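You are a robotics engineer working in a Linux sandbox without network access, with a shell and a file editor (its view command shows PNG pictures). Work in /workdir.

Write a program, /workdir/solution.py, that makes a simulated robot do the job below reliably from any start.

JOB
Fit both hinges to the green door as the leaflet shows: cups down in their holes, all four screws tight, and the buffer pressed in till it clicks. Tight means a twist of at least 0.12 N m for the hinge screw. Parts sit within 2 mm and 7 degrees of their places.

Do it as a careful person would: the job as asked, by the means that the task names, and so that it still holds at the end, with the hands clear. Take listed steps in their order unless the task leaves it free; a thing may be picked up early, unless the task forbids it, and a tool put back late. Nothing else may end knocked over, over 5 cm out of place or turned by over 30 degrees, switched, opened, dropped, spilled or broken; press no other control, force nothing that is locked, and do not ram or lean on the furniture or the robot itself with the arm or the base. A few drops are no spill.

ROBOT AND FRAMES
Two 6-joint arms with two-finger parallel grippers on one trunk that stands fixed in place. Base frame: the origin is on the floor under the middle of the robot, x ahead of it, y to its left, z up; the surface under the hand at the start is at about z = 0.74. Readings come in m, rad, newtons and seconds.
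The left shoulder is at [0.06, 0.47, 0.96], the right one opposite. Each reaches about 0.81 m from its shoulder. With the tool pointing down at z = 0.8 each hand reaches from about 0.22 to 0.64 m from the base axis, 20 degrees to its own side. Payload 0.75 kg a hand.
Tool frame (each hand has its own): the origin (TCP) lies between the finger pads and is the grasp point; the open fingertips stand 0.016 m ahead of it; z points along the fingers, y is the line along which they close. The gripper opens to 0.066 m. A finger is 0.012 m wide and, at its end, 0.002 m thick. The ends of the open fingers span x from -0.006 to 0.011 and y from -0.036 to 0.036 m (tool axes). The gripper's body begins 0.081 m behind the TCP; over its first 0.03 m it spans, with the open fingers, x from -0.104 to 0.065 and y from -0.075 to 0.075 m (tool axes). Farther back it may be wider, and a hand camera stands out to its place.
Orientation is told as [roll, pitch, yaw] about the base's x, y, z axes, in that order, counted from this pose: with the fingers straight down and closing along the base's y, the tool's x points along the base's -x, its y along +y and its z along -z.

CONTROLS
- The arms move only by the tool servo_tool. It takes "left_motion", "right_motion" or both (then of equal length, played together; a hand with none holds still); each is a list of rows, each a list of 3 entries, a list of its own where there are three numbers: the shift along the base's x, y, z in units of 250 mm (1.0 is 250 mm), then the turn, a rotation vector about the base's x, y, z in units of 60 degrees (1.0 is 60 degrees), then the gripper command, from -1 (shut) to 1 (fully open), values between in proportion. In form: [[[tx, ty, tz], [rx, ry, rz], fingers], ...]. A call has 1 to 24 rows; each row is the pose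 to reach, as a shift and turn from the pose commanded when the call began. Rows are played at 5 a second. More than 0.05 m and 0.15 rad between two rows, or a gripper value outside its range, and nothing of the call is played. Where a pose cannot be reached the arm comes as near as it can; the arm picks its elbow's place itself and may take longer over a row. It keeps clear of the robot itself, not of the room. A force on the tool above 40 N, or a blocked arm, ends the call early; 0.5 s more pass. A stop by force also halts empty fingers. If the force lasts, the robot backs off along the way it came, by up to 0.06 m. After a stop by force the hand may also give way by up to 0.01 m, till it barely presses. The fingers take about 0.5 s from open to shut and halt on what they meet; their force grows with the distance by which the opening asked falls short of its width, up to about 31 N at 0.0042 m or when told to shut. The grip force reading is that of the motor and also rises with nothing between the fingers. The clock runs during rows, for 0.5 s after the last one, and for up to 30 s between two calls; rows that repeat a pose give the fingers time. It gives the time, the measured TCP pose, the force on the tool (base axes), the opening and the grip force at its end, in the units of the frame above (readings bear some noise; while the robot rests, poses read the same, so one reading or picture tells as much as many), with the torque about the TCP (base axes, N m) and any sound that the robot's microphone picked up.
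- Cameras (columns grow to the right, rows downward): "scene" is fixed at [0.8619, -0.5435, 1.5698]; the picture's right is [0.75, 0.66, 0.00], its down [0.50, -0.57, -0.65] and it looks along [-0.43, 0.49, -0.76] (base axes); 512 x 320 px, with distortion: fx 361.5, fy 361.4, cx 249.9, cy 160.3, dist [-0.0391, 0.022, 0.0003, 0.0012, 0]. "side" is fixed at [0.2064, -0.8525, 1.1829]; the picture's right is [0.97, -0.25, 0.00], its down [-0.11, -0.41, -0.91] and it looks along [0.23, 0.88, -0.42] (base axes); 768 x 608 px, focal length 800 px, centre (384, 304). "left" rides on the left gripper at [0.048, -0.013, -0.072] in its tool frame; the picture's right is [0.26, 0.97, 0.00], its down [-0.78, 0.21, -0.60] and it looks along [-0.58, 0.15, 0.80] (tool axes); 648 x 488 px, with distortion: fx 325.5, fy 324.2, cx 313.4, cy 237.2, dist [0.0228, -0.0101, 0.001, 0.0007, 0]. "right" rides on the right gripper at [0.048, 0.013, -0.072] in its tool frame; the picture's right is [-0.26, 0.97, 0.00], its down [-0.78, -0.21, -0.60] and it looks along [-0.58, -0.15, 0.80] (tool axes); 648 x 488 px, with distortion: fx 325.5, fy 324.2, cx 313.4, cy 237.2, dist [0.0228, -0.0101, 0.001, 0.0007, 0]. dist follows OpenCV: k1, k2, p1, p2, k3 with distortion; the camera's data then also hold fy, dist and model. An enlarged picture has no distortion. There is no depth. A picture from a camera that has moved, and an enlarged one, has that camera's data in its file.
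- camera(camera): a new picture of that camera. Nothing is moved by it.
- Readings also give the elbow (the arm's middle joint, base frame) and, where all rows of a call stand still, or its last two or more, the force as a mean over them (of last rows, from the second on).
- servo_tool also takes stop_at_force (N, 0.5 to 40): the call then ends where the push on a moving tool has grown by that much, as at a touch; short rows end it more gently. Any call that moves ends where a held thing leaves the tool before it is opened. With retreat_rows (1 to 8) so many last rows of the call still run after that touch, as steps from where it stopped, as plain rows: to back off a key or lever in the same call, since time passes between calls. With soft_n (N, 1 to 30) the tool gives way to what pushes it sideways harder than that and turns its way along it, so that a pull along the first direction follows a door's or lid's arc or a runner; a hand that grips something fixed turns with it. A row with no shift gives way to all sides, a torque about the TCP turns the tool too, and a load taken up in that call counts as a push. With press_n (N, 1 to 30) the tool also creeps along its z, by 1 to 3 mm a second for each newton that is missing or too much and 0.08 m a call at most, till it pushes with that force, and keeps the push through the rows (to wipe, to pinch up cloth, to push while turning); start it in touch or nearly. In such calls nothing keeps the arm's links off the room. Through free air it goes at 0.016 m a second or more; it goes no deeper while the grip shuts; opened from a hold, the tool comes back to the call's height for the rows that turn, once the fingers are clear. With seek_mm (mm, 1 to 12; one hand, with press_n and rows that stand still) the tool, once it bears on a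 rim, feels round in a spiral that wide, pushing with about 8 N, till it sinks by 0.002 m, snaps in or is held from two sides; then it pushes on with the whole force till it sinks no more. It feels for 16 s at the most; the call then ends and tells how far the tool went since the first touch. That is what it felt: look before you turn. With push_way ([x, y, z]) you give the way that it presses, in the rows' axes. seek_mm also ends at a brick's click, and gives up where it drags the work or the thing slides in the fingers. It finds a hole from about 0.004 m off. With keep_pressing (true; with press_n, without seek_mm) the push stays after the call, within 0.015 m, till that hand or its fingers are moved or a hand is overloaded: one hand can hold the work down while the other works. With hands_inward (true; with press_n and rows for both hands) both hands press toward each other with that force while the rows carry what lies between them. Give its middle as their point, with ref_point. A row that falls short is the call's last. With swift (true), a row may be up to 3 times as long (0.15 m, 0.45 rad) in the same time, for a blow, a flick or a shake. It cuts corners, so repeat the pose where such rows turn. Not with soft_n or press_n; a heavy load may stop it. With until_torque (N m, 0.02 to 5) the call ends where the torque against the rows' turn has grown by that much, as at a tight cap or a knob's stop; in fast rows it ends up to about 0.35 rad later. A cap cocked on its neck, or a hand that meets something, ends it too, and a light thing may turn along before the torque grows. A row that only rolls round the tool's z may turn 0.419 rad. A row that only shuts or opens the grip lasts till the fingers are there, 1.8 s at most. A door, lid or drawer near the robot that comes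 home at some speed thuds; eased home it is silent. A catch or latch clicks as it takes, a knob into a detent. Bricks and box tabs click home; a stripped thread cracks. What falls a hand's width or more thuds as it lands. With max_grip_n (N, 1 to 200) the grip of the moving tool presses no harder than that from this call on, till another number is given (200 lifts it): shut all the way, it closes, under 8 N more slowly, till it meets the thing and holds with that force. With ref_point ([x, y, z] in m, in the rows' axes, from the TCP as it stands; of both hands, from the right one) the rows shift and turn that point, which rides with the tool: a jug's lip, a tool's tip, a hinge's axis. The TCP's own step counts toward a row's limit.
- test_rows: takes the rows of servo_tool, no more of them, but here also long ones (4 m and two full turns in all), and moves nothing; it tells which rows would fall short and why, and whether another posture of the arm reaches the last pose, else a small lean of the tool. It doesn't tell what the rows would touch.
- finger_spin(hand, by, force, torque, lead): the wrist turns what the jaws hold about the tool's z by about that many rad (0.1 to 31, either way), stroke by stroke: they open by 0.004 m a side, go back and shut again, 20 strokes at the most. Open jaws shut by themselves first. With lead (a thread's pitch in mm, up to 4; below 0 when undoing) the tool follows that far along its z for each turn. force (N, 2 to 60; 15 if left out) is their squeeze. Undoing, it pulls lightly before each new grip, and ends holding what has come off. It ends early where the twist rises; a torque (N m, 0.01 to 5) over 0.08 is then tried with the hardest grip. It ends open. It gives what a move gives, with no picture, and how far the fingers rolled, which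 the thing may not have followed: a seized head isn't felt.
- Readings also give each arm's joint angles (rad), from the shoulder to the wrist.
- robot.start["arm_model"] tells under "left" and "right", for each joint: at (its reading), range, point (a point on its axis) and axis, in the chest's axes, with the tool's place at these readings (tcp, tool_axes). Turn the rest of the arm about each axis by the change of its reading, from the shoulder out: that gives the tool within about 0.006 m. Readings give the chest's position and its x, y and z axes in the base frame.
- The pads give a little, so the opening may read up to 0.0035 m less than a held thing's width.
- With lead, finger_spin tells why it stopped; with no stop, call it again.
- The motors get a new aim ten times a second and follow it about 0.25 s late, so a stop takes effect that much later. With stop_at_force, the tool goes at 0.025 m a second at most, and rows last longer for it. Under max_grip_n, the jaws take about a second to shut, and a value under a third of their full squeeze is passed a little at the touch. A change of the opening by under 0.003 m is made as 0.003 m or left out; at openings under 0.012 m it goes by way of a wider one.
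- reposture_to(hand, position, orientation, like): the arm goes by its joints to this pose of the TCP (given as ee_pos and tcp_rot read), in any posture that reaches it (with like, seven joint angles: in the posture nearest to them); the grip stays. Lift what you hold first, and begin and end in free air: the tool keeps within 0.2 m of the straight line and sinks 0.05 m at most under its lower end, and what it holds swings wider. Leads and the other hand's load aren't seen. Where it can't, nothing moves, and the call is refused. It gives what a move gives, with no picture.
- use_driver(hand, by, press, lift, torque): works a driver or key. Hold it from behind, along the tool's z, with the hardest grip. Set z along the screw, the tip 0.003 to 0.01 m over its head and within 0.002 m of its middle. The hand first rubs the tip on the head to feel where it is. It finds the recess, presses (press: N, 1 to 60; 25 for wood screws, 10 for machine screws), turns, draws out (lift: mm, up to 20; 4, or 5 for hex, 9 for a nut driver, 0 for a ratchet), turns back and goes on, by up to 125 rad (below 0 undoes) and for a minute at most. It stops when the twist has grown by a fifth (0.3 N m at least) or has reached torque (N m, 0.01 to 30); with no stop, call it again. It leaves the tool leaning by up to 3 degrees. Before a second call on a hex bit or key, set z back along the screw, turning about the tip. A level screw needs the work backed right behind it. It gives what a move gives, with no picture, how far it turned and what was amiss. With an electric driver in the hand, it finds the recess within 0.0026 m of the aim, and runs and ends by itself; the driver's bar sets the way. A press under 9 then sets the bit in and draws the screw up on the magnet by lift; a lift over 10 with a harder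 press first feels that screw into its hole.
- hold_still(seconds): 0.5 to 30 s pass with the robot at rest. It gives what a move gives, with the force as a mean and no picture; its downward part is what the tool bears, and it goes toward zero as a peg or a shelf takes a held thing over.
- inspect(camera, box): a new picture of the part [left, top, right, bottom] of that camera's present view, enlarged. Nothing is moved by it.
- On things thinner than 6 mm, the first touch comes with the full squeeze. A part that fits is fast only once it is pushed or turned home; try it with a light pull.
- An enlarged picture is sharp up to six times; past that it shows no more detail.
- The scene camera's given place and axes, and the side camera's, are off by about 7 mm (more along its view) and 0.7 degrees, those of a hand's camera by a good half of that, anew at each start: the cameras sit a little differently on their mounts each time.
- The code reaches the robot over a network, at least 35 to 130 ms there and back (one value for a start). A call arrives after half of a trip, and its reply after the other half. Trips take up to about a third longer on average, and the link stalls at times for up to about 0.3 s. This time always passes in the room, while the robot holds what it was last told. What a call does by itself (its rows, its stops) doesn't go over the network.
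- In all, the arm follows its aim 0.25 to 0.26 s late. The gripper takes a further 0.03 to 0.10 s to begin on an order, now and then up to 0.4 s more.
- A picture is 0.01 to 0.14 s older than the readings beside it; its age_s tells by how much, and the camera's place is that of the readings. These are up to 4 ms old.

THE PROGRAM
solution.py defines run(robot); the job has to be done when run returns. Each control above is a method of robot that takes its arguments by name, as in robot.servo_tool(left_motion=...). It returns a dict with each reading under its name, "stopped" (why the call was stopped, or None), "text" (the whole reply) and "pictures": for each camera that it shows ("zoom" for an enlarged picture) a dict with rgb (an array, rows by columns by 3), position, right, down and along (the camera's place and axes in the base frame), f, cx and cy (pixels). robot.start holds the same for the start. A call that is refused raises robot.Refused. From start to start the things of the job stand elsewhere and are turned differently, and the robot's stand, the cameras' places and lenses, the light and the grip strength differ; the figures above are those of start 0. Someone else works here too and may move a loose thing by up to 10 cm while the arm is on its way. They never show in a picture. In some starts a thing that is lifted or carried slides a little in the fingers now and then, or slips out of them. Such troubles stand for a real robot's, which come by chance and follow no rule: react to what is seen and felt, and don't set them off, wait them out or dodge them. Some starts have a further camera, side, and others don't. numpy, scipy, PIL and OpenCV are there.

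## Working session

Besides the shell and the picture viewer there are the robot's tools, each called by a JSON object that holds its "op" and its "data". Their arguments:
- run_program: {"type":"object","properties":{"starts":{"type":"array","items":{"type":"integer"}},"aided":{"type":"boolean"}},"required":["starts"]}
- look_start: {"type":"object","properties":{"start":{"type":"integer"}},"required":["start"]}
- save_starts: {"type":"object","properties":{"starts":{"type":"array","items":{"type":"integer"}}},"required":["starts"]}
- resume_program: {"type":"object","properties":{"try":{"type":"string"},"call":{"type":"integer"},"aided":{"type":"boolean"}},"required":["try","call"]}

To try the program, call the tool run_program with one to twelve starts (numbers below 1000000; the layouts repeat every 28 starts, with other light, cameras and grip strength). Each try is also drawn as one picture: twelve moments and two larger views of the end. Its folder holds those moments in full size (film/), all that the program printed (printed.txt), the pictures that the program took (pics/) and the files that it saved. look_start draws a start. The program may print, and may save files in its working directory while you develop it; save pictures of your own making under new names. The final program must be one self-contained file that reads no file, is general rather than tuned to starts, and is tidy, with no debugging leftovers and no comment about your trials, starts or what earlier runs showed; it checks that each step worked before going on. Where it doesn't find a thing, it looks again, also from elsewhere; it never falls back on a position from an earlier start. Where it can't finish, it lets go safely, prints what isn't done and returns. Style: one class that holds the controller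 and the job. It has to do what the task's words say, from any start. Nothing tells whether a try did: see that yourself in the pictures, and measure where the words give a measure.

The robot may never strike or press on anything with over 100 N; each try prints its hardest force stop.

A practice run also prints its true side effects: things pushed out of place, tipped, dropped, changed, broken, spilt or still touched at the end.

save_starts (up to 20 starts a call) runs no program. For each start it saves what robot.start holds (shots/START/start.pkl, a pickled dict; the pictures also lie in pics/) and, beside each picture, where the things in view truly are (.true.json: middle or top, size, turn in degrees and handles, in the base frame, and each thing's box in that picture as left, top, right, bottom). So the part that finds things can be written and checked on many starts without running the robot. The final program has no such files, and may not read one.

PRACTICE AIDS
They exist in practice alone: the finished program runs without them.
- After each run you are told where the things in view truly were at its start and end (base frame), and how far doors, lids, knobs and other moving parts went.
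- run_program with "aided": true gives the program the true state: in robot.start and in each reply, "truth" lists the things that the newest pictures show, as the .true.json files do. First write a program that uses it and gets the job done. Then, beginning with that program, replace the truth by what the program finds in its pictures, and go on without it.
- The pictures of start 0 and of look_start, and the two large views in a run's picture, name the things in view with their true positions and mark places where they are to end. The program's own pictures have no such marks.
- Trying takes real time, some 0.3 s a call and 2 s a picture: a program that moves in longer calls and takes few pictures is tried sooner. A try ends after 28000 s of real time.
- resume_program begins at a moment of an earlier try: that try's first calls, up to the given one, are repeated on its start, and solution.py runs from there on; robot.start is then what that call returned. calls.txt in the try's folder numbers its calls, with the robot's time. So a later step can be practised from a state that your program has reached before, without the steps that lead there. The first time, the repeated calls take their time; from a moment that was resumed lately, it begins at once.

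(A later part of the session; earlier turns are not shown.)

```bash
cd /workdir; cat src/g_job.py
```

```text
    # ---- the door

    def plan_touch(self, place, way=0 * UP, hook=False):
        """The best way for shut fingertips to come down on a place and go on from there; as a hook, they trail."""
        options = [option for option in touches() if not hook or option.tool[:3, 2] @ way < -0.35 * norm(way)]
        tools = np.array([[shift(place + step) @ option.tool for step in (0 * UP, 0.035 * UP, way)] for option in options])
        boxes = self.obstacles(self.door, *(thing for thing in self.things if thing.kind is BUFFER and thing.seat is not None))
        joints, cost = map(np.array, zip(*(self.postures(arm, tools, hand_balls(0), boxes) for arm in self.arms)))
        cost += [option.cost for option in options]
        a, k = np.unravel_index(cost.argmin(), cost.shape)
        return Record(cost=cost[a, k], arm=self.arms[a], goal=tools[k, 0], point=options[k].point, above=joints[a, k, 1])

    def touch(self, place, way=0 * UP, hook=False):
        """Bring shut fingertips over a place; returns the arm, its pose at the place and the tool's point."""
        plan = self.plan_touch(place, way, hook)
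        if not np.isfinite(plan.cost):
            raise RuntimeError("no fingertip reaches the place to be pressed")
        self.travel(plan.arm, plan.above, 0)
        return plan.arm, plan.goal, plan.point

    def in_the_way(self, way):
        """The things on the table that the door would come up against if it were shifted so."""
        pose, half = DOOR.boxes[0]
        return [thing for thing in self.things if not self.on_door(carry(thing.pose, thing.kind.middle))
                for gaps in [[box_distance(carry(thing.pose, thing.kind.points[::5]), shift(way * part) @ self.door.pose @ pose, half)
                              for part in (0, 0.5, 1)]]
                if np.any((np.minimum(*gaps[1:]) < 0.008) & (np.minimum(*gaps[1:]) < gaps[0] - 0.002))]

    def choose_push(self, misfit):
        """Where and by how much to push the door first, so that one or two pushes leave the least misfit."""
        pushes = [(push, self.door.pose[:3, :3] @ push.way) for push in PUSHES if not self.part_in(shift(push.at))]
        pushes = [(push, way) for push, way in pushes if misfit(0.01 * way) < misfit(0 * way) + 0.003
                  and np.isfinite(self.plan_touch(carry(self.door.pose, push.at), 0.02 * way, push.hook).cost)]
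        lengths = np.arange(0, 0.086, 0.005)
        firsts = [(push, a * way) for push, way in pushes for a in lengths[2:] if misfit(a * way) < misfit(0 * way) - 0.003]
        plans = [(8 * misfit(first + b * way) + norm(first) + b + 0.01 * (b > 0) + 0.04 * (push.hook or other.hook), push, first)
                 for push, first in firsts for other, way in pushes for b in lengths if b <= norm(first)]
        if not plans:
            raise RuntimeError("no fingertip reaches a place to push the door")
        return min(sorted(plans, key=lambda plan: plan[0])[:60], key=lambda plan: plan[0] + sum(
            0.004 if thing.kind in (SCREW, BUFFER) else 0.04 for thing in self.in_the_way(plan[2])))[1:]

    def slide_door(self, misfit):
        """Push the door, in a hole or at an edge, to where some misfit of its shift is gone."""
        self.prepare(self.door)
        push, way = self.choose_push(misfit)
        for thing in self.in_the_way(way):
            if thing.kind in (HINGE, SCREW, BUFFER):
                self.clear_away(thing)
        start, place = self.door.pose[:3, 3].copy(), carry(self.door.pose, push.at)
        stroke = way * (1 + (0.004 if push.hook else 0.012) / norm(way))
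        arm, goal, point = self.touch(place, stroke, push.hook)
        self.line(arm, shift(0, 0, 0.018) @ goal)
        self.settle(arm, shift(0, 0, 0.018) @ goal, point, tries=2)
        if push.hook and self.fit_door(self.picture(arm, place, 0.09), place):
            goal = shift(carry(self.door.pose, push.at) - place) @ goal
        self.door.lost = True
        if self.dab(arm, goal, point, gain=0)[2] < 0.005 or push.hook:
            self.plough(arm, goal, point, stroke, 8 * push.hook)
            self.move_door(shift(way) @ self.door.pose)
        self.rise(arm, 0.04)
        self.find_door()
        self.drawn += self.door.pose[:3, 3] - start
        if norm(self.door.pose[:3, 3] - start) < 0.3 * norm(way):
            raise RuntimeError("the door does not slide")

    def clear_away(self, thing):
        """Take a small part off the table and lay it on the door."""
        for _ in range(6):
            self.prepare(thing)
            self.take(thing, np.array([[grip.cost for grip in thing.kind.grips]] * 2))
            if self.holder(thing):
                return self.set_aside(self.holder(thing))
        raise RuntimeError(f"a {thing.kind.name} stays in the door's way")

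    def draw_door_near(self):
        self.slide_door(lambda way: max(overreach(shift(way) @ self.door.pose), 0)
                        + 0.4 * max(abs(self.drawn + way)[1] - 0.025, 0))

    def stranded(self):
        """The parts that lie ungripped on the far side of the door or behind it, while the door can still come nearer."""
        return [thing for thing in self.things if thing.stranded and self.drawn[0] > 0.015 - OVERHANG
                for x, y, _ in [carry(inv(self.door.pose), thing.pose[:3, 3])] if x > 0.05 and abs(y) < 0.25]

    def draw_door_off(self):
        stranded, wanted = self.stranded(), min(0.045, self.drawn[0] + OVERHANG)
        self.slide_door(lambda way: max(wanted + way[0], 0))
        for thing in stranded:
            thing.stranded = False

    def push_door_back(self):
        before = norm(self.drawn)
        self.slide_door(lambda way: max(norm(self.drawn + way) - 0.025, 0))
        if norm(self.drawn) > before - 0.003:
            raise RuntimeError("the door does not go back")

    # ---- hinges

    def seated(self, hinge, cup, chance=0):
        """Look at a hinge from above; returns whether its cup is down in the hole, and notes how far it is turned."""
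        place = carry(self.door.pose, cup[:3, 3])
        arm = self.look_from_above(place + 0.01 * UP, (20, 10, 30, 40, 50), chance=chance, but=hinge)
        picture = self.picture(arm, place + 0.015 * UP, 0.13)
        fit = track(picture, HINGE, self.door.pose @ cup, [0.03, 0.03, 0.06, 0.003, 0.003, 0.003], (5, 4, 3, 2, 1, 0.6),
                    others=[(DOOR, self.door.pose @ shift(0, 0, -0.002))])
        hinge.seat = None
        self.door.lost = not self.fit_door(picture, place, 1.0, [(HINGE, fit.pose), (RIM, fit.pose)])
        error = untwist(inv(self.door.pose @ cup) @ fit.pose)
        hinge.score, hinge.error = fit.score, error
        hinge.lost = fit.score < HINGE.least or norm(error[:2]) > 0.04 or norm(error[3:5]) > 0.006 or abs(error[5]) > 0.003
        if hinge.lost or self.door.lost:
            return False
        self.move_door(shift(*(fit.pose - self.door.pose @ cup)[:2, 3], 0) @ self.door.pose)
        hinge.seat = cup @ rz(error[2])
        hinge.pose = self.door.pose @ hinge.seat
        return True

    def hinge_fits(self, cup):
        """Whether a hinge is in a hole, with a screw in it or else still square enough to take one."""
        hinge = self.part_in(cup)
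        return hinge and (abs(heading(hinge.seat)) < 3 * DEG or any(self.screws_in(cup)))

    def screws_in(self, cup):
        return [self.part_in(shift(cup[:3, 3] + eye)) for eye in EYES]

    def fit_hinge(self, cup):
        """Put a hinge's cup down into its hole, the arm toward the door's edge."""
        hinge = self.part_in(cup) or self.next_part(HINGE, cup)
        arm, pose = self.bring(hinge, lambda: [self.door.pose @ cup], HINGE.lift)
        self.sight_door(arm, pose[:3, 3], CUP_RADIUS)
        if not self.feel_for_cup(arm, cup):
            self.rise(arm, HINGE.lift)
            self.set_aside(arm)
            raise RuntimeError("the cup does not find its hole")
        self.let_go(arm)
        if not self.seated(hinge, cup) or abs(heading(hinge.seat)) > 1.6 * DEG:
            hinge.seat = None
            raise RuntimeError("the hinge does not sit right")

    def feel_for_cup(self, arm, cup):
        """Dab the held hinge at a hole and press it down once it sinks in; returns whether it did."""
        first, aligned, depths = arm.grip.hold, None, []

        def goal(aside):
            return shift(aside) @ self.door.pose @ cup @ inv(arm.grip.hold), carry(arm.grip.hold, -CUP_DEPTH * UP)

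        self.line(arm, goal(HINGE.lift * UP)[0])
        for aside in search(0.0025, 0.005):
            self.check_hold(arm)
            if angle_between(first, arm.grip.hold) > 20 * DEG or not arm.grip.fine:
                break
            if aligned is None or angle_between(aligned, arm.grip.hold) > 4 * DEG:
                self.line(arm, goal((CUP_DEPTH + 0.01) * UP)[0])
                self.settle(arm, *goal((CUP_DEPTH + 0.005) * UP))
                aligned, has_sunk = arm.grip.hold, False
            tool, point = goal(aside + CUP_DEPTH * UP)
            depths.append(self.dab(arm, tool, point, deep=0.007)[2])
            if depths[-1] < max(depths[:-1], default=0) - 0.0008:      # the cup's chamfer may have caught
                self.press_on(arm, 0.008)
            miss = offset(tool, self.tool(arm), point)[:3]
            if miss[2] < -0.005:
                self.push(arm, *goal((aside + miss) * LEVEL), 8)
                if has_sunk or self.hangs_level(arm):
                    return True
                has_sunk = True                           # it may only have given way in the fingers
                self.line(arm, goal((aside + miss) * LEVEL + (CUP_DEPTH + 0.005) * UP)[0])
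        return False

    def hangs_level(self, arm):
        """Whether the held hinge is seen where it should be in the fingers, and level."""
        seen = self.check_hold(arm, self.picture(arm, carry(self.tool(arm) @ arm.grip.hold, HINGE.middle), 0.15))
        return seen and (self.tool(arm) @ arm.grip.hold)[2, 2] > np.cos(7 * DEG)

    # ---- screws and buffer

    def close_up(self, arm, hole):
        """A picture of a hole and of all the flange that lies on it."""
        cup = min((cup[:3, 3] for cup in CUPS + [BUFFER_HOLE]), key=lambda middle: norm(middle - hole[:3, 3]))
        return self.picture(arm, carry(self.door.pose, 0.3 * hole[:3, 3] + 0.7 * cup) + 0.008 * UP, 0.075)

    def tip_over(self, arm, hole, level=None):
        """Where the held thing's tip is from a hole, by one picture of both; None if the tip is not seen.

        A slanting view cannot tell near from high, so either the door's level is given or the tip rests on the door.
        """
        picture = self.close_up(arm, hole)
        seen = self.check_hold(arm, picture)
        tip, sight = (picture.tool @ arm.grip.hold)[:3, 3], (self.door.pose @ hole - picture.pose)[:3, 3]
        level = np.clip(tip[2], TABLE + BOARD - 0.004, TABLE + BOARD + 0.004) if level is None else level
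        self.move_door(shift(sight * (level - self.door.pose[2, 3]) / sight[2]) @ self.door.pose)
        place = carry(self.door.pose, hole[:3, 3])
        if arm.held.kind is BUFFER:                       # close by, it hides its hole
            found = self.fit_hole(picture, [(BUFFER, picture.tool @ arm.grip.hold)]) or norm(tip - place) < 0.012
        else:
            found = any(self.fit_door(picture, place, loose, level=level) for loose in (0.5, 2.0))
        self.door.lost = not found
        return tip - carry(self.door.pose, hole[:3, 3]) if seen else None

    def eye_over(self, hole):
        """Where the hinge's eye is from the pilot hole under it; zero for a hole without one."""
        eyes = [carry(thing.pose, eye) - carry(self.door.pose, hole[:3, 3])
                for thing in self.things if thing.kind is HINGE and thing.seat is not None for eye in EYES]
        return next((eye * LEVEL for eye in eyes if norm(eye) < 0.015), 0 * UP)

    def stand(self, kind, hole):
        """Stand a screw or the buffer upright in the mouth of its hole."""
        thing = self.next_part(kind, hole)
        if not (thing.lost or self.holder(thing)) and norm((thing.pose - self.door.pose @ hole)[:2, 3]) < 0.012:
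            thing.seat = hole                             # it was found so near that it may stand there after all
            self.look_again(thing)
            if thing.seat is not None:
                return
        arm, pose = self.bring(thing, lambda: rolled(self.door.pose @ hole), kind.lift)
        seat = inv(self.door.pose) @ pose
        self.sight_door(arm, pose[:3, 3], 0.012)
        try:
            entered = self.feel_for_mouth(arm, hole, seat)
        finally:
            if not arm.held:
                thing.seat = hole
        if not entered:
            self.rise(arm, kind.lift)
            self.set_aside(arm)
            raise RuntimeError(f"the {kind.name} does not find its hole")
        self.let_go(arm)
        thing.seat = hole
        thing.lost = not self.stands(arm, thing)

    def feel_for_mouth(self, arm, hole, seat):
        """Dab the held thing's tip at a hole; returns whether it is seen to have entered."""
        def goal(aside):
            return shift(aside) @ self.door.pose @ seat @ inv(arm.grip.hold), arm.grip.hold[:3, 3]

        kind, bare = arm.held.kind, -0.019 * np.sign(hole[0, 3]) * self.door.pose[:3, 0]
        self.line(arm, goal(bare + 0.012 * UP)[0])
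        self.settle(arm, *goal(bare + 0.006 * UP), tries=2)
        self.dab(arm, *goal(bare), deep=0.003)
        self.tip_over(arm, hole)
        level, aligned, caught, unseen_tips = self.door.pose[2, 3], None, UP, 0
        for aside in search(0.001, 0.002):
            pivoted = 0 if aligned is None else angle_between(aligned, arm.grip.hold)
            if aligned is None or 5 * DEG < pivoted < 20 * DEG:
                self.settle(arm, *goal(0.005 * UP), tries=2)
                self.tip_over(arm, hole, level)
                aligned = arm.grip.hold
            if self.door.lost:
                raise RuntimeError("the hole is not where it was")
            eye = self.eye_over(hole)
            if pivoted > 20 * DEG or unseen_tips > 2 or not arm.grip.fine or norm(eye) > 0.0026:
                break
            self.dab(arm, *goal(0.6 * eye + aside), deep=kind.sink)
            for pressed in (False, True):
                tip, eye = self.tip_over(arm, hole, level), self.eye_over(hole)
                if tip is None or self.door.lost or tip[2] < kind.mouth[0]:
                    unseen_tips += 1
                    break
                inside = tip[2] < kind.mouth[1]
                leeway = 0.003 if norm(tip - caught) < 0.0007 else 0.0013 + 2.5 * max(-tip[2], 0)
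                if inside and norm(eye) < 0.0022 and norm(tip[:2]) < leeway:
                    return True
                caught = tip if inside else UP            # a tip that the next dab leaves in the same place is held there
                if inside or pressed or not arm.grip.fine or norm((tip - eye)[:2]) > 0.0013:
                    break
                self.press_on(arm, tip[2] + kind.sink)
        return False

    def stands(self, arm, thing):
        """See whether a screw or the buffer is upright in its hole, and take note of its pose."""
        kind, place = thing.kind, (self.door.pose @ thing.seat)[:3, 3]
        picture = self.close_up(arm, thing.seat)
        self.fit_door(picture, place)
        mouth = self.door.pose @ thing.seat
        others = [(DOOR, self.door.pose)] + [(other.kind, other.pose) for other in self.things if other.kind is HINGE]
        sunk = thing.pushed or kind is BUFFER
        guesses = [mouth @ shift(0, 0, depth) for depth in ((0, -0.004, -0.008, -0.011) if sunk else (0,))]
        if kind is BUFFER:                                # it hides its hole, so it is the door's best mark there
            guesses = sweep(picture, shaded(kind), guesses[2:3], 0.008) + guesses
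        for guess in guesses:
            fit = track(picture, shaded(kind), guess, [0.08, 0.08, 0.001, 0.0008, 0.0008, 0.002 if sunk else 0.0007], (2.5, 1.5, 1, 0.6), guess, others)
            thing.score, thing.error = fit.score, untwist(inv(mouth) @ fit.pose)
            aside = (fit.pose - mouth)[:3, 3] * LEVEL
            if fit.score > kind.least and fit.pose[2, 2] > 0.96 and norm(aside) < (0.008 if kind is BUFFER else 0.0025):
                self.move_door(shift(aside) @ self.door.pose)
                thing.pose, thing.lost = fit.pose, False
                return True
        return False

    def look_again(self, thing):
        """Find out whether a part is still in its hole, and how it sits there."""
        self.prepare(self.door)
        hole = shift(thing.seat[:3, 3])
        for chance in (0, 2):
            if chance:
                self.find_door()
            if thing.kind is HINGE:
                if self.seated(thing, hole, chance):
                    return
            else:
                place = (self.door.pose @ hole)[:3, 3] + 0.008 * UP
                if self.stands(self.look_from_above(place, (50, 40, 60), chance=chance, but=thing), thing):
                    return
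        thing.seat = None

    def aim_bit(self, arm, screw):
        """See the driver's bit and the screw's head in one picture."""
        picture = self.picture(arm, carry(screw.pose, RECESS), 0.06)
        driver = picture.tool @ arm.grip.hold
        fit = track(picture, BIT, driver, [0.006, 0.008, 0.005, 0.0005, 0.0003, 0.0005], (2, 1.3, 0.8, 0.5),
                    picture.tool @ shift(arm.grip.point))
        self.driver.score = fit.score
        if fit.score > 0.4:
            arm.grip.hold = inv(picture.tool) @ fit.pose
        fit = max((track(picture, SCREW, pose, [0.04, 0.04, 0.001, 0.003, 0.003, 0.0003], (2.5, 1.5, 1, 0.6),
                         shift(carry(pose, RECESS)), [(DRIVER, picture.tool @ arm.grip.hold)])
                   for pose in [screw.pose] + sweep(picture, SCREW, [screw.pose], 0.012)), key=lambda fit: fit.score)
        screw.score = fit.score
        if fit.score < 0.4:
            return False
        self.move_door(shift(*(fit.pose - screw.pose)[:2, 3], 0) @ self.door.pose)
        screw.pose = fit.pose
        return True

    def drive(self, hole):
        """Run a standing screw in with the electric driver until it is tight."""
        screw = self.part_in(hole)
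        arm, pose = self.bring(self.driver, lambda: rolled(shift(carry(screw.pose, RECESS) - 0.006 * UP)), DRAW)

        def goal(height):
            return shift(carry(screw.pose, RECESS) + height * UP) @ rz(heading(pose)) @ inv(arm.grip.hold), arm.grip.hold[:3, 3]

        self.line(arm, goal(0.025)[0])
        for height in (0.018, 0.009):
            self.settle(arm, *goal(height), tries=2)
            if not self.aim_bit(arm, screw) and height > 0.01:     # the driver itself may hide the head
                self.rise(arm, DRAW - height)
                self.sight_door(arm, screw.pose[:3, 3], 0.012)
                if not self.stands(arm, screw):
                    screw.lost = True
                    raise RuntimeError("the screw is not seen under the bit")
                self.line(arm, goal(DRAW)[0])
                self.line(arm, goal(0.02)[0])
        for tried in range(8):
            miss = self.dab(arm, *goal(0), deep=0.003)
            if miss[2] < 0.0013 + 0.0004 * tried and norm(miss[:2]) < 0.002:
                break
            if tried % 2:
                self.settle(arm, *goal(0.009), tries=1)
                screw.lost = not self.aim_bit(arm, screw)
            if screw.lost or tried == 7:
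                raise RuntimeError("the bit does not find the screw's recess")
        screw.pushed = True
        bottom, still = (self.door.pose @ hole)[2, 3] + TIGHT + RECESS[2], 0
        self.heard.discard("click")
        for force in np.minimum(np.arange(14, 70, 4), 30):
            still = (still + 1) * (self.bear_down(arm, *goal(0), force) < 0.0004)
            slid = norm(offset(goal(0)[0], self.tool(arm), arm.grip.hold[:3, 3])[:2]) > 0.009
            if "click" in self.heard or slid or force == 30 and still >= 3:
                break
        left = carry(self.tool(arm), arm.grip.hold[:3, 3])[2] - bottom
        screw.pose = self.door.pose @ hole @ shift(0, 0, TIGHT + max(left, 0))
        screw.fast = "click" in self.heard and left < 0.002
        screw.lost = not screw.fast
        self.bear_down(arm, *goal(0), 0)
        self.free_bit(arm)
        if not screw.fast:
            raise RuntimeError("the screw has not gone down")

    def free_bit(self, arm):
        """Draw the bit out of a screw's head, too gently to lift the door; it is eased to and fro where it binds."""
        here, point = self.tool(arm), arm.grip.hold[:3, 3]
        tip, aside = carry(here, point), 0 * UP
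        for tried, angle in enumerate((1.5, 3, 0, 4.5, -1.5, 6, -3) * 2):
            self.push(arm, shift(tip + aside) @ rz(angle * DEG) @ shift(-tip) @ here, point, -22 if tried else -20)
            moved = carry(self.tool(arm), point) - tip
            if moved[2] > 0.0125:
                return self.rise(arm, DRAW - moved[2])
            aside = np.clip(aside - 0.7 * moved * LEVEL, -0.008, 0.008)
        raise RuntimeError("the bit sticks in the screw")

    def press_buffer(self):
        """Press the standing buffer home with the shut fingertips."""
        buffer = self.part_in(BUFFER_HOLE)
        self.prepare(buffer)
        arm, goal, point = self.touch(carry(buffer.pose, BUFFER_TOP))
        self.settle(arm, shift(0, 0, 0.006) @ goal, point)
        self.dab(arm, goal, point, deep=0.002)
        with suppress(RuntimeError):                      # the hardest push may end in a stop by force
            for force in range(12, 73, 5):
                if "snap" not in self.heard:
                    self.bear_down(arm, goal, point, force)
        buffer.left = carry(self.tool(arm), point)[2] - self.door.pose[2, 3] - HOME - BUFFER_TOP[2]
        self.bear_down(arm, goal, point, 0)
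        self.rise(arm, 0.03)
        buffer.fast = "snap" in self.heard
        buffer.lost = not buffer.fast
        if not buffer.fast:
            raise RuntimeError("the buffer has not clicked in")

    # ---- the driver's block

    def stow_driver(self):
        """Put the driver back into its block."""
        arm, pose = self.bring(self.driver, lambda: rolled(self.block.pose, both_ways(0, 6, 12, 18)), DRAW)
        mouth, seat = carry(self.block.pose, MOUTH), inv(self.block.pose) @ pose
        picture = self.picture(arm, mouth, 0.12)
        fit = track(picture, BLOCK_ALONE, self.block.pose, [1e-4, 1e-4, 0.03, 0.004, 0.004, 0.0006], (8, 5, 3, 1.5, 0.8),
                    shift(mouth), [(DRIVER, picture.tool @ arm.grip.hold)])
        self.block.score = fit.score
        if fit.count > 15:
            self.block.pose = fit.pose
        goal, point = self.block.pose @ seat @ inv(arm.grip.hold), arm.grip.hold[:3, 3]
        self.settle(arm, shift(MOUTH + 0.007 * UP) @ goal, point, tries=2)
        for aside in search(0.003, 0.006):
            miss = self.dab(arm, shift(aside + MOUTH) @ goal, point, deep=0.008)
            if miss[2] < -0.005:
                break
        else:
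            self.rise(arm, 0.02)
            raise RuntimeError("the bit does not find the hole in the block")
        with suppress(RuntimeError):                      # where the shaft binds, it slides down once it is let go
            self.line(arm, shift(aside + 0.004 * UP) @ goal, 0.008)
            self.push(arm, shift(aside) @ goal, point, 4)
        if arm.held:
            self.let_go(arm)
        self.driver.pose = shift(self.block.pose[:3, 3]) @ rz(heading(pose))
        self.look_at(arm, self.driver)
        if not self.stowed():
            raise RuntimeError("the driver does not stand in its block")

    def stowed(self):
        return self.in_block(self.driver) and not (self.driver.lost or self.holder(self.driver))

    # ---- the whole job

    def next_part(self, kind, seat):
        """The loose part of a kind that is to go to a seat: the one in hand, or else the nearest easy one."""
        place = (self.door.pose @ seat)[:3, 3]
        return min((thing for thing in self.things if thing.kind is kind and thing.seat is None),
                   key=lambda thing: norm(thing.pose[:3, 3] - place) + 0.1 * thing.misses - 9 * bool(self.holder(thing)))

    def part_in(self, seat):
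        return next((thing for thing in self.things if thing.seat is not None and norm((thing.seat - seat)[:2, 3]) < 0.005), None)

    def pending(self):
        """What is still to be done, in order: each a description, a method and its arguments."""
        if not self.surveyed:
            return [("find the parts and the tools", self.survey)]
        looks = [("find the door", self.find_door)] * self.door.lost
        looks += [(f"see whether a {thing.kind.name} is in its hole", self.look_again, thing)
                  for thing in self.things if thing.lost and thing.seat is not None]
        work = [(f"fit hinge {i + 1}", self.fit_hinge, cup) for i, cup in enumerate(CUPS) if not self.hinge_fits(cup)]
        screws = [self.part_in(pilot) for pilot in PILOTS]
        steps = [(f"set screw {i + 1}", self.stand, SCREW, PILOTS[i]) for i in (2, 0, 3, 1) if not screws[i]]
        steps += [(f"tighten screw {i + 1}", self.drive, PILOTS[i]) for i in range(4) if screws[i] and not screws[i].fast]
        work += sorted(steps, key=lambda step: self.failures[step[0]] >= TRIES / 2)
        if work and overreach(self.door.pose) > (0.025 if self.part_in(CUPS[0]) else 0.011):
            work.insert(0, ("draw the door within reach", self.draw_door_near))
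        if work and self.stranded():
            work.insert(0, ("draw the door nearer to get at a part", self.draw_door_off))
        if not self.stowed():
            work.append(("put the driver back", self.stow_driver))
        if norm(self.drawn) > 0.04:
            work.append(("shift the door back", self.push_door_back))
        buffer = self.part_in(BUFFER_HOLE)
        if not buffer:
            work.append(("set the buffer", self.stand, BUFFER, BUFFER_HOLE))
        if not (buffer and buffer.fast):
            work.append(("press the buffer in", self.press_buffer))
        return looks + work

    def attempt(self, method, *arguments):
        """Try a step and return whether it worked; if not, say why and get the hands clear."""
        try:
            method(*arguments)
            return True
        except RuntimeError as trouble:
            self.report(trouble)
            for arm in self.arms:
                if not arm.parked:
                    with suppress(RuntimeError):
                        self.rise(arm, DRAW if arm.held is self.driver else 0.03)
            return False

    def report(self, trouble):
        print(trouble)

    def run(self):
        failures, chores = self.failures, (self.stow_driver, self.draw_door_off, self.push_door_back)
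        for _ in range(STEPS):
            steps = [step for step in self.pending() if failures[step[0]] < TRIES or step[1] not in chores]
            if not steps or failures[steps[0][0]] == TRIES:
                break
            failures[steps[0][0]] += not self.attempt(*steps[0][1:])
        for _, method, *_ in self.pending():
            if method in (self.stow_driver, self.push_door_back):
                self.attempt(method)
        for arm in self.arms:
            if arm.held:
                self.attempt(self.set_aside, arm)
            self.attempt(self.park, arm)
        for description, *_ in self.pending():
            print("not done:", description)


def run(robot):
    Fitter(robot).run()
```

```bash
cd /workdir; cat dev/t25.py; python dev/t25.py 061 062 063 064 065 2>&1 | cut -c1-220 | tail -70
```

```text
import re,glob,sys
for f in sorted(sum([glob.glob(f'runs/{r}*/log.txt') for r in sys.argv[1:]],[])):
    L=open(f,errors='ignore').read().split('\n')
    for i,l in enumerate(L):
        if 'FAIL the screw left' in l:
            prev=[re.sub(r'\s+',' ',x)[:60] for x in L[max(0,i-4):i] if 'door' not in x]
            nxt=next((re.sub(r'\s+',' ',x) for x in L[i:i+60] if 'examine screw' in x and 'True' in x or 'stands True' in x),'')
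            print(f.split('/')[1].replace('_start','/'),l.split()[0],re.sub(r'stopped in |; the commanded.*one|the held thing ','',l.split('|')[1])[:60],'<<',' ; '.join(prev[-2:]),'>>',nxt[4:48])
062/159 374  ('row 8 (right hand): left the tool', 0.066, 0.0) << 373 hold True 0.71 w 9.5 [-0.2 -3.1 0.4] [0.1 0. 3.2] pic 86 ; 373 tip [ 0.3 -0.2 5. ] ([0.653, -0.091, 0.772], 0) >> examine screw [645. -84. 761.] True 
062/159 444  ('row 23 (right hand): left the tool', 0.066, 0.0) << 441 shut w 3.5 ; 443 hold False 0.15 w 3.5 [0. 0.5 0. ] [3.2 0. 1. ] ROUGH pi >> examine screw [ 440. -135. 761.] True 0.61
062/193 434  ('row 16 (left hand): left the tool', 0.0, 0.0661) << 431 shut w 9.6 ; 433 hold True 0.68 w 9.6 [-2.1 -2.3 1.7] [-0.6 -0.2 0.2] pic >> examine screw [485. 15. 761.] True 0.76
062/193 486  ('row 7 (right hand): left the tool', 0.0661, 0.0) << 481 shut w 9.6 ; 483 hold True 0.66 w 9.6 [ 1. -3.1 -1.2] [ 1.1 -0.2 -1.7] pi >> examine screw [ 560. -150. 761.] True 0.81
062/92 113  ('row 20 (right hand): left the tool', 0.066, 0.0) << 110 shut w 9.6 ; 112 hold True 0.59 w 9.6 [ 0.3 -1.1 -0.1] [ 0.9 0.2 -1.2] RO >> 
064/200 392  ('row 8 (right hand): left the tool', 0.066, 0.0) << 391 hold True 0.69 w 9.6 [-0.2 -3.6 -0.2] [0.5 0.6 1.5] pic  ; 391 tip [-0.5 0.4 7.1] ([0.603, -0.092, 0.774], 4) >> examine screw [725. -45. 743.] True 0
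064/221 309  ('row 12 (right hand): left the tool', 0.066, 0.0) << 306 shut w 9.5 ; 308 hold True 0.72 w 9.5 [-0.4 2.6 -2.3] [ 0.7 -0.3 -1.6] RO >> examine screw [ 615. -250. 743.] True 0.79
064/221 420  ('row 24 (right hand): left the tool', 0.066, 0.0) << 415 shut w 9.6 ; 417 hold False 0.29 w 9.6 [ 0. 0.1 -0. ] [ 0.8 -0. 1.1] ROUG >> examine screw [437. -33. 761.] True 0.77
```

```bash
cd /workdir; cat src/b_shapes.py | sed -n 1,261p
```

```text
# ------------------------------------------------------------------------------------ shapes

def lathe(*profile, at=(0, 0), sides=24):
    """Corners of a body turned about z from (radius, height) pairs."""
    return MM * np.array([[at[0] + r * np.cos(a), at[1] + r * np.sin(a), z]
                          for r, z in profile for a in circle(sides)])


def cuboid(xs, ys, zs, rounding=0.0):
    corners = np.array([[x, y, z] for x in xs for y in ys for z in zs], float)
    bulge = np.vstack([np.eye(3), (1 - np.eye(3)) * 0.707]) - 1
    points = corners[:, None] + np.sign(corners - corners.mean(0))[:, None] * rounding * bulge
    return MM * np.unique(points.reshape(-1, 3), axis=0)


def pinches(frames, leans, width, opening, depth, flips=(1, -1), cost=0.0, fine=True, slant=0.0):
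    """Grips across each frame's y, the fingers leaning from its -z toward its x.

    With flip 1 the camera rides on the side of the frame's z, with -1 on the other.  Only fine
    grips serve to put a thing in its final place; the camera has to see that place past the thing.
    """
    point = np.array([PAD, 0, depth * MM])
    return [Record(tool=frame @ ry(-lean * DEG) @ DOWN @ rz(np.pi * (flip * (lean or 1) > 0)) @ shift(-point),
                   point=point, span=width * MM, opening=opening * MM, cost=cost + slant * (lean - leans[0]) ** 2,
                   fine=fine and (flip > 0 or abs(lean) < 50 or norm(frame[:3, 3]) < 0.02))
            for frame in frames for lean in leans for flip in flips]


def any_way(middle, rest, width, opening, depth):
    """Rough grips from all sides on a small thing that lies on its side; slanted ones cost more."""
    return [grip for angle in circle(16) for grip in
            pinches([shift(0, 0, middle * MM) @ inv(rest) @ rz(angle)], (0, 20, 40, 55), width, opening, depth,
                    cost=0.8 + 1.2 * np.sin(2 * angle) ** 2 + 0.5 * np.sin(angle) ** 2, fine=False)]


def by_the_stem(width):
    """Rough grips on a small thing that stands on its head."""
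    return pinches([shift(0, 0, 0.004)], (125, 135, 145, 160, 180), width, 24, 13, fine=False)


def touches():
    """Tool poses that rest the lowest edge of the shut fingertips on the origin."""
    result = []
    for lean in both_ways(8, 16, 24, 32, 40) + [0, 48]:
        point = np.array([PAD + 0.005 * np.sign(lean), 0, 0.016])
        result += [Record(tool=rz(azimuth) @ DOWN @ ry(-lean * DEG) @ shift(-point), point=point, cost=abs(lean) / 60)
                   for azimuth in circle(16)]
    return result


def shape(name, look, parts, marks=(), spacing=1.5 * MM, middle=None, flat=False, **more):
    """A rigid thing made of convex parts, with outlines (marks) drawn on its faces.

    Its edges are kept as points with their direction and the normals of the two faces there.
    """
    rows, planes = [], []

    def add(a, b, first, second, outward, sharp):
        count = max(1, round(norm(b - a) / spacing))
        along = (b - a) / norm(b - a)
        outward = outward - along * (outward @ along)
        rows.extend(np.r_[a + (b - a) * (i + 0.5) / count, along, first, second, outward / norm(outward), sharp]
                    for i in range(count))

    for part in parts:
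        hull = ConvexHull(part)
        planes.append(np.unique(hull.equations.round(6), axis=0))
        for i, (corners, neighbours) in enumerate(zip(hull.simplices, hull.neighbors)):
            for k, j in enumerate(neighbours):
                first, second = hull.equations[[i, j], :3]
                a, b = part[np.delete(corners, k)]
                if j > i and first @ second < 0.9999:
                    add(a, b, first, second, a - part.mean(0), look != "brass" and first @ second < 0.5)
    for outline, normal in marks:
        for a, b in zip(outline, np.roll(outline, -1, 0)):
            add(a, b, normal, normal, outline.mean(0) - a, True)
    rows, corners = np.array(rows), np.vstack(parts)
    far = ((rows[:, :3] - rows[:, :3].mean(0)) ** 2).sum(1)
    hull = [rows[0, :3]]
    for _ in range(40):
        hull.append(rows[norm(rows[:, None, :3] - hull, axis=2).min(1).argmax(), :3])
    return Record(name=name, look=look, flat=flat, spacing=spacing, parts=parts, marks=list(marks), planes=planes, corners=corners, hull=np.array(hull),
                  points=rows[:, :3], along=rows[:, 3:6], first=rows[:, 6:9], second=rows[:, 9:12],
                  outward=rows[:, 12:15], sharp=rows[:, 15] > 0, weights=0.5 + 0.5 * far / far.mean(),
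                  middle=np.array(middle) * MM if middle else (corners.min(0) + corners.max(0)) / 2,
                  size=norm(np.ptp(corners, axis=0)),
                  boxes=[(shift((p.min(0) + p.max(0)) / 2), np.ptp(p, axis=0) / 2) for p in parts], **more)


def resting(kind, attitude, x, y, level):
    """Pose of a thing turned as given, its middle over x, y and its lowest point on a level."""
    middle = carry(attitude, kind.middle)
    return shift(x - middle[0], y - middle[1], level - carry(attitude, kind.corners)[:, 2].min()) @ attitude


def attitudes(*angles):
    """Attitudes from a tilt and a roll about the thing's own z, in degrees."""
    return [ry(lean * DEG) @ rz(roll * DEG) for lean, roll in angles]


def both_ways(*leans):
    return [sense * lean for lean in leans for sense in (1, -1)]


BOARD = 0.018                                             # thickness of the door and the flat blocks
CUPS = [shift(0.107, y, 0) for y in (-0.1148, 0.1148)]    # in the door's frame: x to its hinge edge
EYES = [np.array([-0.0095, y, 0]) for y in (-0.024, 0.024)]   # screw holes in the hinge's frame
CUP_DEPTH, CUP_RADIUS = 0.0115, 0.0177
PILOTS = [cup @ shift(eye) for cup in CUPS for eye in EYES]
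BUFFER_HOLE = shift(-0.105, 0, 0)
PUSHES = [Record(at=np.array(at), way=-LEVEL * at / norm(at[:2]), hook=False) for at in (     # for a fingertip, through the door's middle
    *((0.107, y, -0.008) for y in both_ways(0.1148)), *((-0.146, y, -0.011) for y in (-0.06, 0, 0.06)),
    *((x, y, -0.011) for x in (-0.09, 0, 0.09) for y in both_ways(0.2145)))]
PUSHES += [Record(at=np.array([-0.104, 0, -0.004]), way=np.array([-1.0, 0, 0]), hook=True)]     # its edge in the buffer's hole
PATCHES = [cuboid((-36, -5), (-171, -96), (0, 0))] + [     # the door's label and its large holes
    lathe((24, 0)) + cup[:3, 3] for cup in CUPS]
RECESS = np.array([0, 0, 0.015])                          # where the bit's tip bears in a screw
TIGHT, HOME = -0.0115, -0.0095                            # depth of the tips of a tight screw and the pressed buffer
BUFFER_TOP = np.array([0, 0, 0.02])
MOUTH = np.array([0, 0, 0.064])                           # of the driver's hole, in the tool block's frame

DOOR = shape(
    "door", "green", [cuboid((-130, 130), (-198.5, 198.5), (-18, 0))],
    [(lathe((17.7, 0), sides=48) + cup[:3, 3], UP) for cup in CUPS]
    + [(lathe((2.6, 0), sides=12) + carry(cup, eye), UP) for cup in CUPS for eye in EYES]
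    + [(lathe((4, 0), sides=16) + BUFFER_HOLE[:3, 3], UP)], spacing=2.5 * MM, flat=True, wells=[cup[:3, 3] for cup in CUPS])

HINGE = shape(
    "hinge", "any",
    [cuboid((11, 25.7), (-8.5, 8.5), (16.1, 74), 2.2),
     carry(shift(0.006, 0, 0) @ ry(20 * DEG), cuboid((-3.5, 3.5), (-6.8, 6.8), (0, 24))),
     lathe((15.6, -11.5), (17.1, -10), (17.1, 0), sides=32), lathe((20.2, 0), (20.2, 1.5), sides=32),
     cuboid((-18.1, -0.8), (17, 32.8), (0, 1.5)), cuboid((-18.1, -0.8), (-32.8, -17), (0, 1.5)),
     cuboid((-18.1, -13.8), (-17, 17), (0, 1.5))],
    [(lathe((3.5, 1.5), sides=16) + eye, UP) for eye in EYES] + [(lathe((14.3, 1.5), sides=32), UP)]
    + [(carry(shift(0.011, 0, z) @ ry(90 * DEG), lathe((3.4, 0), sides=16)), np.array([-1.0, 0, 0])) for z in (0.0378, 0.058)],
    rests=attitudes((0, 0), (90, 0), (90, 47), (90, -47), (114, 180)), places={0: 1.5, 1: 0},
    leanings=attitudes(*((13, roll) for roll in range(0, 360, 60)), (60, 0), (75, 0), (70, 47), (70, -47), (100, 180), (130, 180),
                       *((107, roll) for roll in range(-90, 91, 30))),
    spins=both_ways(0, 12), round=False, mass=0.08, lift=0.035, back=0.05, wobble=0.07, reach=1.3, least=0.38,
    grips=pinches([shift(0.0184, 0, 0.058)], range(-85, 86, 10), 17, 44, 7)
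    + pinches([shift(0.0184, 0, 0.058)], [*range(-145, -34, 10), *range(35, 106, 10)], 17, 44, 12, cost=0.3)
    + pinches([shift(0.0184, 0, 0.062) @ rz(90 * DEG)], range(-85, 86, 10), 17, 44, 7, cost=0.4)
    + pinches([shift(0.0184, 0, 0.058) @ rz(roll * DEG) for roll in (43, -43)], range(35, 116, 10), 19, 44, 11, fine=False)
    + pinches([shift(0, 0, -0.005) @ rx(90 * DEG) @ ry(90 * DEG)], range(80, 281, 20), 13, 32, 23, cost=1.2, fine=False)
    + pinches([shift(0, 0, -0.007) @ rz(roll * DEG) for roll in (0, 43, -43)], both_ways(115, 135, 155), 34, 52, 10, cost=1.5, fine=False)
    + pinches([shift(0, 0, -0.007) @ rz(roll * DEG) @ rx(skew * DEG)
               for roll, skew in ((65, -15), (-65, 15), (22, -15), (-22, 15), (22, 0), (-22, 0))],
              (115, 135, 155), 34, 62, 12, cost=2, fine=False)
    + pinches([shift(0.0184, 0, 0.036) @ rz(roll * DEG) for roll in (0, 43, -43)], (55, 75, 90), 19, 36, 11, cost=0.7, fine=False))

SCREW = shape(
    "screw", "brass", [lathe((5.5, 13), (5.5, 15.8), (4.3, 17)), lathe((2.2, 0), (2.9, 0.9), (2.9, 13))],
    spacing=0.7 * MM, rests=[ry(76.7 * DEG), ry(np.pi)], places={0: 0}, spins=range(0, 360, 15), round=True, mass=0,
    leanings=[np.eye(4)], mouth=(-0.0028, 0.0007), sink=0.0013, wobble=0.2, reach=0.6, least=0.45, lift=0.025, back=0.035,
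    grips=pinches([shift(0, 0, 0.0145)], range(32, 53, 5), 10, 24, 13, (-1,), slant=0.011)
    + pinches([shift(0, 0, 0.0145) @ rx(skew * DEG) for skew in both_ways(14)], range(32, 53, 5), 10, 24, 13, (-1,), 0.8, slant=0.011)
    + any_way(9, ry(76.7 * DEG), 12.5, 27, 13.5) + by_the_stem(4.5))

BUFFER = shape(
    "buffer", "white", [lathe((8, 9.5), (8, 16.5), (5.8, 20)), lathe((3, 0), (4, 2), (4, 9.5))],
    spacing=0.9 * MM, rests=[ry(90 * DEG), ry(np.pi)], places={0: 0}, spins=range(0, 360, 15), round=True, mass=0,
    leanings=[np.eye(4)], mouth=(-0.012, -0.0018), sink=0.004, wobble=0.2, reach=0.6, least=0.45, lift=0.025, back=0.035,
    grips=pinches([shift(0, 0, 0.014)], range(35, 71, 5), 14, 28, 12, (-1,), slant=0.002)
    + any_way(11, ry(90 * DEG), 15, 30, 12) + by_the_stem(6.5))

DRIVER = shape(
    "driver", "any",
    [cuboid((-21, 21), (-21, 21), (112.3, 220.4), 5.5), lathe((7.5, 86), (15, 100), (15, 112.3)),
     cuboid((-31.3, 21), (-3.7, 3.7), (98, 106)), lathe((0.8, 0), (3.1, 6), (3.1, 86), sides=12)],
    [(MM * np.array([[-13.5, y, 125.4], [13.5, y, 125.4], [13.5, y, 190.5], [-13.5, y, 190.5]]),
      np.array([0, y / 21, 0])) for y in (-21, 21)],
    spacing=2 * MM, middle=(0, 0, 150), rests=[ry(90 * DEG), rx(90 * DEG), rx(-90 * DEG)], places={0: 0}, spins=both_ways(0, 5, 12, 24), round=False, mass=0.37,
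    leanings=[], wobble=0.09, reach=2, least=0.42, lift=0.03, back=0.05,
    grips=[grip for spin, cost in ((0, 0), (90, 0.5)) for flip in (1, -1)
           for lean, more in ((55, 1), (65, 0.25), (75, 0), (85, 0.6), (95, 0.6), (110, 0.6), (125, 0.6))
           for grip in pinches([shift(0, 0, 0.15) @ rz(spin * DEG)], both_ways(lean), 42, 66, 6, (flip,), cost + more)])

HANDLE = lathe(*((17, z) for z in range(114, 220, 20)), sides=8)          # points within the driver's handle
BIT = shape("bit", "any", DRIVER.parts, spacing=0.8 * MM, flat=True)      # for close views of the driver's front
FLANGE = shape("flange", "any", HINGE.parts, HINGE.marks, 0.8 * MM, flat=True)
HOLE = shape("hole", "any", [lathe((4, -0.05), (4, 0), sides=32)], spacing=0.4 * MM)
EDGE = shape("edge", "green", DOOR.parts, spacing=MM, flat=True)
RIM = Record(planes=[ConvexHull(carry(shift(-0.005, 0, 0), lathe((36, -2), (36, 4)))).equations])
BLOCK_ALONE = shape("block", "any", [cuboid((-35, 35), (-137, 53), (-6, 64))], [(lathe((5, 64)), UP)], spacing=2 * MM)
TOOL_BLOCK = shape("tool block", "tan", BLOCK_ALONE.parts + [lathe((16, 64), (16, 190), at=(0, -84), sides=8)], spacing=1)
HINGE_BLOCK = shape("hinge block", "tan", [cuboid((-100, 100), (-55, 55), (0, 18))], spacing=4 * MM, flat=True, wells=[(-0.05, 0, 0), (0.05, 0, 0)])
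SCREW_BLOCK = shape("screw block", "tan", [cuboid((-70, 70), (-45, 45), (0, 18))], spacing=4 * MM, flat=True, wells=[])
LEAFLET = shape("leaflet", "white", [carry(ry(-61 * DEG), cuboid((0, 305), (-204, 204), (-4, 0))),
                                     cuboid((0, 170), (-204, 204), (0, 3))], spacing=6 * MM)
LEAFLET.boxes[0] = ry(-61 * DEG) @ shift(0.152, 0, -0.03), np.array([0.155, 0.205, 0.032])
TRIES, STEPS = 12, 150                                    # failures allowed in each step of the job; steps in all
DRAW = 0.09                                               # lift that frees the driver from its block and the hinges
OVERHANG = 0.105                                          # the farthest that the door is drawn toward the table's edge
REGRIP = 2.5                                              # cost of laying a thing down and taking it again
SURVEY = ((0.5, 0.0, -45, 15, 0), (0.62, 0.15, -30, 20, 1.5), (0.68, 0.38, -10, 20, -1.5), (0.45, 0.5, 20, 5, 0),
          (0.42, 0.22, -45, 5, 2.3))                      # for the left arm: x, y, azimuth, tilt, wrist roll
CLOSER = ((0.08, 0.1, 50, 0), (0.05, 0, 45, 2.4), (-0.06, 0.08, 30, -2.4))     # on the door: x, y, tilt, wrist roll
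SPOTS = [(x, y) for x in (-0.09, -0.04, 0.02) for y in (-0.16, -0.11, -0.06, 0, 0.05, 0.11, 0.16)
         if norm([x + 0.105, y]) > 0.04 and (x < -0.05 or y > -0.08)]     # on the door, clear of holes and label


def search(*radii):
    """Sideways offsets at which to feel for a hole: its middle a few times, then rings round it."""
    return [0 * UP] * 4 + [carry(rz(angle), [far, 0, 0]) for i, far in enumerate(radii) for angle in circle(6 + 4 * i)]


def overreach(door):
    """By how much a cup, or the wrist of a hand that puts a hinge into it, lies beyond the nearer arm's easy reach."""
    return max(norm(abs(carry(door @ cup, point)[:2]) - SHOULDER[:2]) - reach
               for cup in CUPS for point, reach in ((0 * UP, 0.685), ([-0.18, 0, 0], 0.551)))


def unseen(height):
    """Stands in for all that has not been seen yet, up to a height over the table."""
    return new(shape("unseen", "any", [cuboid((350, 1300), (-900, 900), (0, height / MM))], spacing=1), shift(0, 0, TABLE))


def new(kind, pose):
    """A thing; seat is its place in the door's frame once it is fitted."""
    return Record(kind=kind, pose=pose, seat=None, pushed=False, fast=False, lost=False, stranded=False, misses=0, tried=[], score=0)


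def shaded(kind):
    """A kind as it is to be seen from the side, where the buffer is no brighter than its background."""
    return Record(**{**vars(kind), "look": "any"}) if kind is BUFFER else kind


def canonical(kind, pose):
    """A round thing's pose, rolled so that its x points down as far as it can."""
    return pose @ rz(np.arctan2(-pose[2, 1], -pose[2, 0])) if kind.round else pose


def at_rest(kind, pose):
    """The pose turned exactly to the usual way of resting that it is close to, or None."""
    pose = canonical(kind, pose)
    middle = carry(pose, kind.middle)
    for rest in kind.rests:
        tilt = np.cross(pose[:3, :3] @ rest[2, :3], UP)
        if norm(tilt) < kind.wobble and pose[2, :3] @ rest[2, :3] > 0:
            return shift(middle) @ turn(tilt) @ shift(-middle) @ pose
    return None


def rolled(pose, degrees=range(0, 360, 15)):
    return np.array([pose @ rz(angle * DEG) for angle in degrees])


def stances(thing):
    """Poses in which a thing may be gripped: one that stands turns into the closing fingers."""
    pose = canonical(thing.kind, thing.pose)
    spins = np.array(thing.kind.spins if abs(pose[2, 2]) > 0.95 else [0])
    return rolled(pose, spins), (not thing.kind.round) * abs(spins) / 15


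def runs(kind, tools, lift):
    """For each tool pose at a thing: that pose, the pose drawn back, and the pose lifted."""
    return np.stack([shift(0, 0, 0.004) @ tools, shift(0, 0, 0.004) @ tools @ shift(0, 0, -kind.back),
                     shift(0, 0, lift) @ tools], -3)
```

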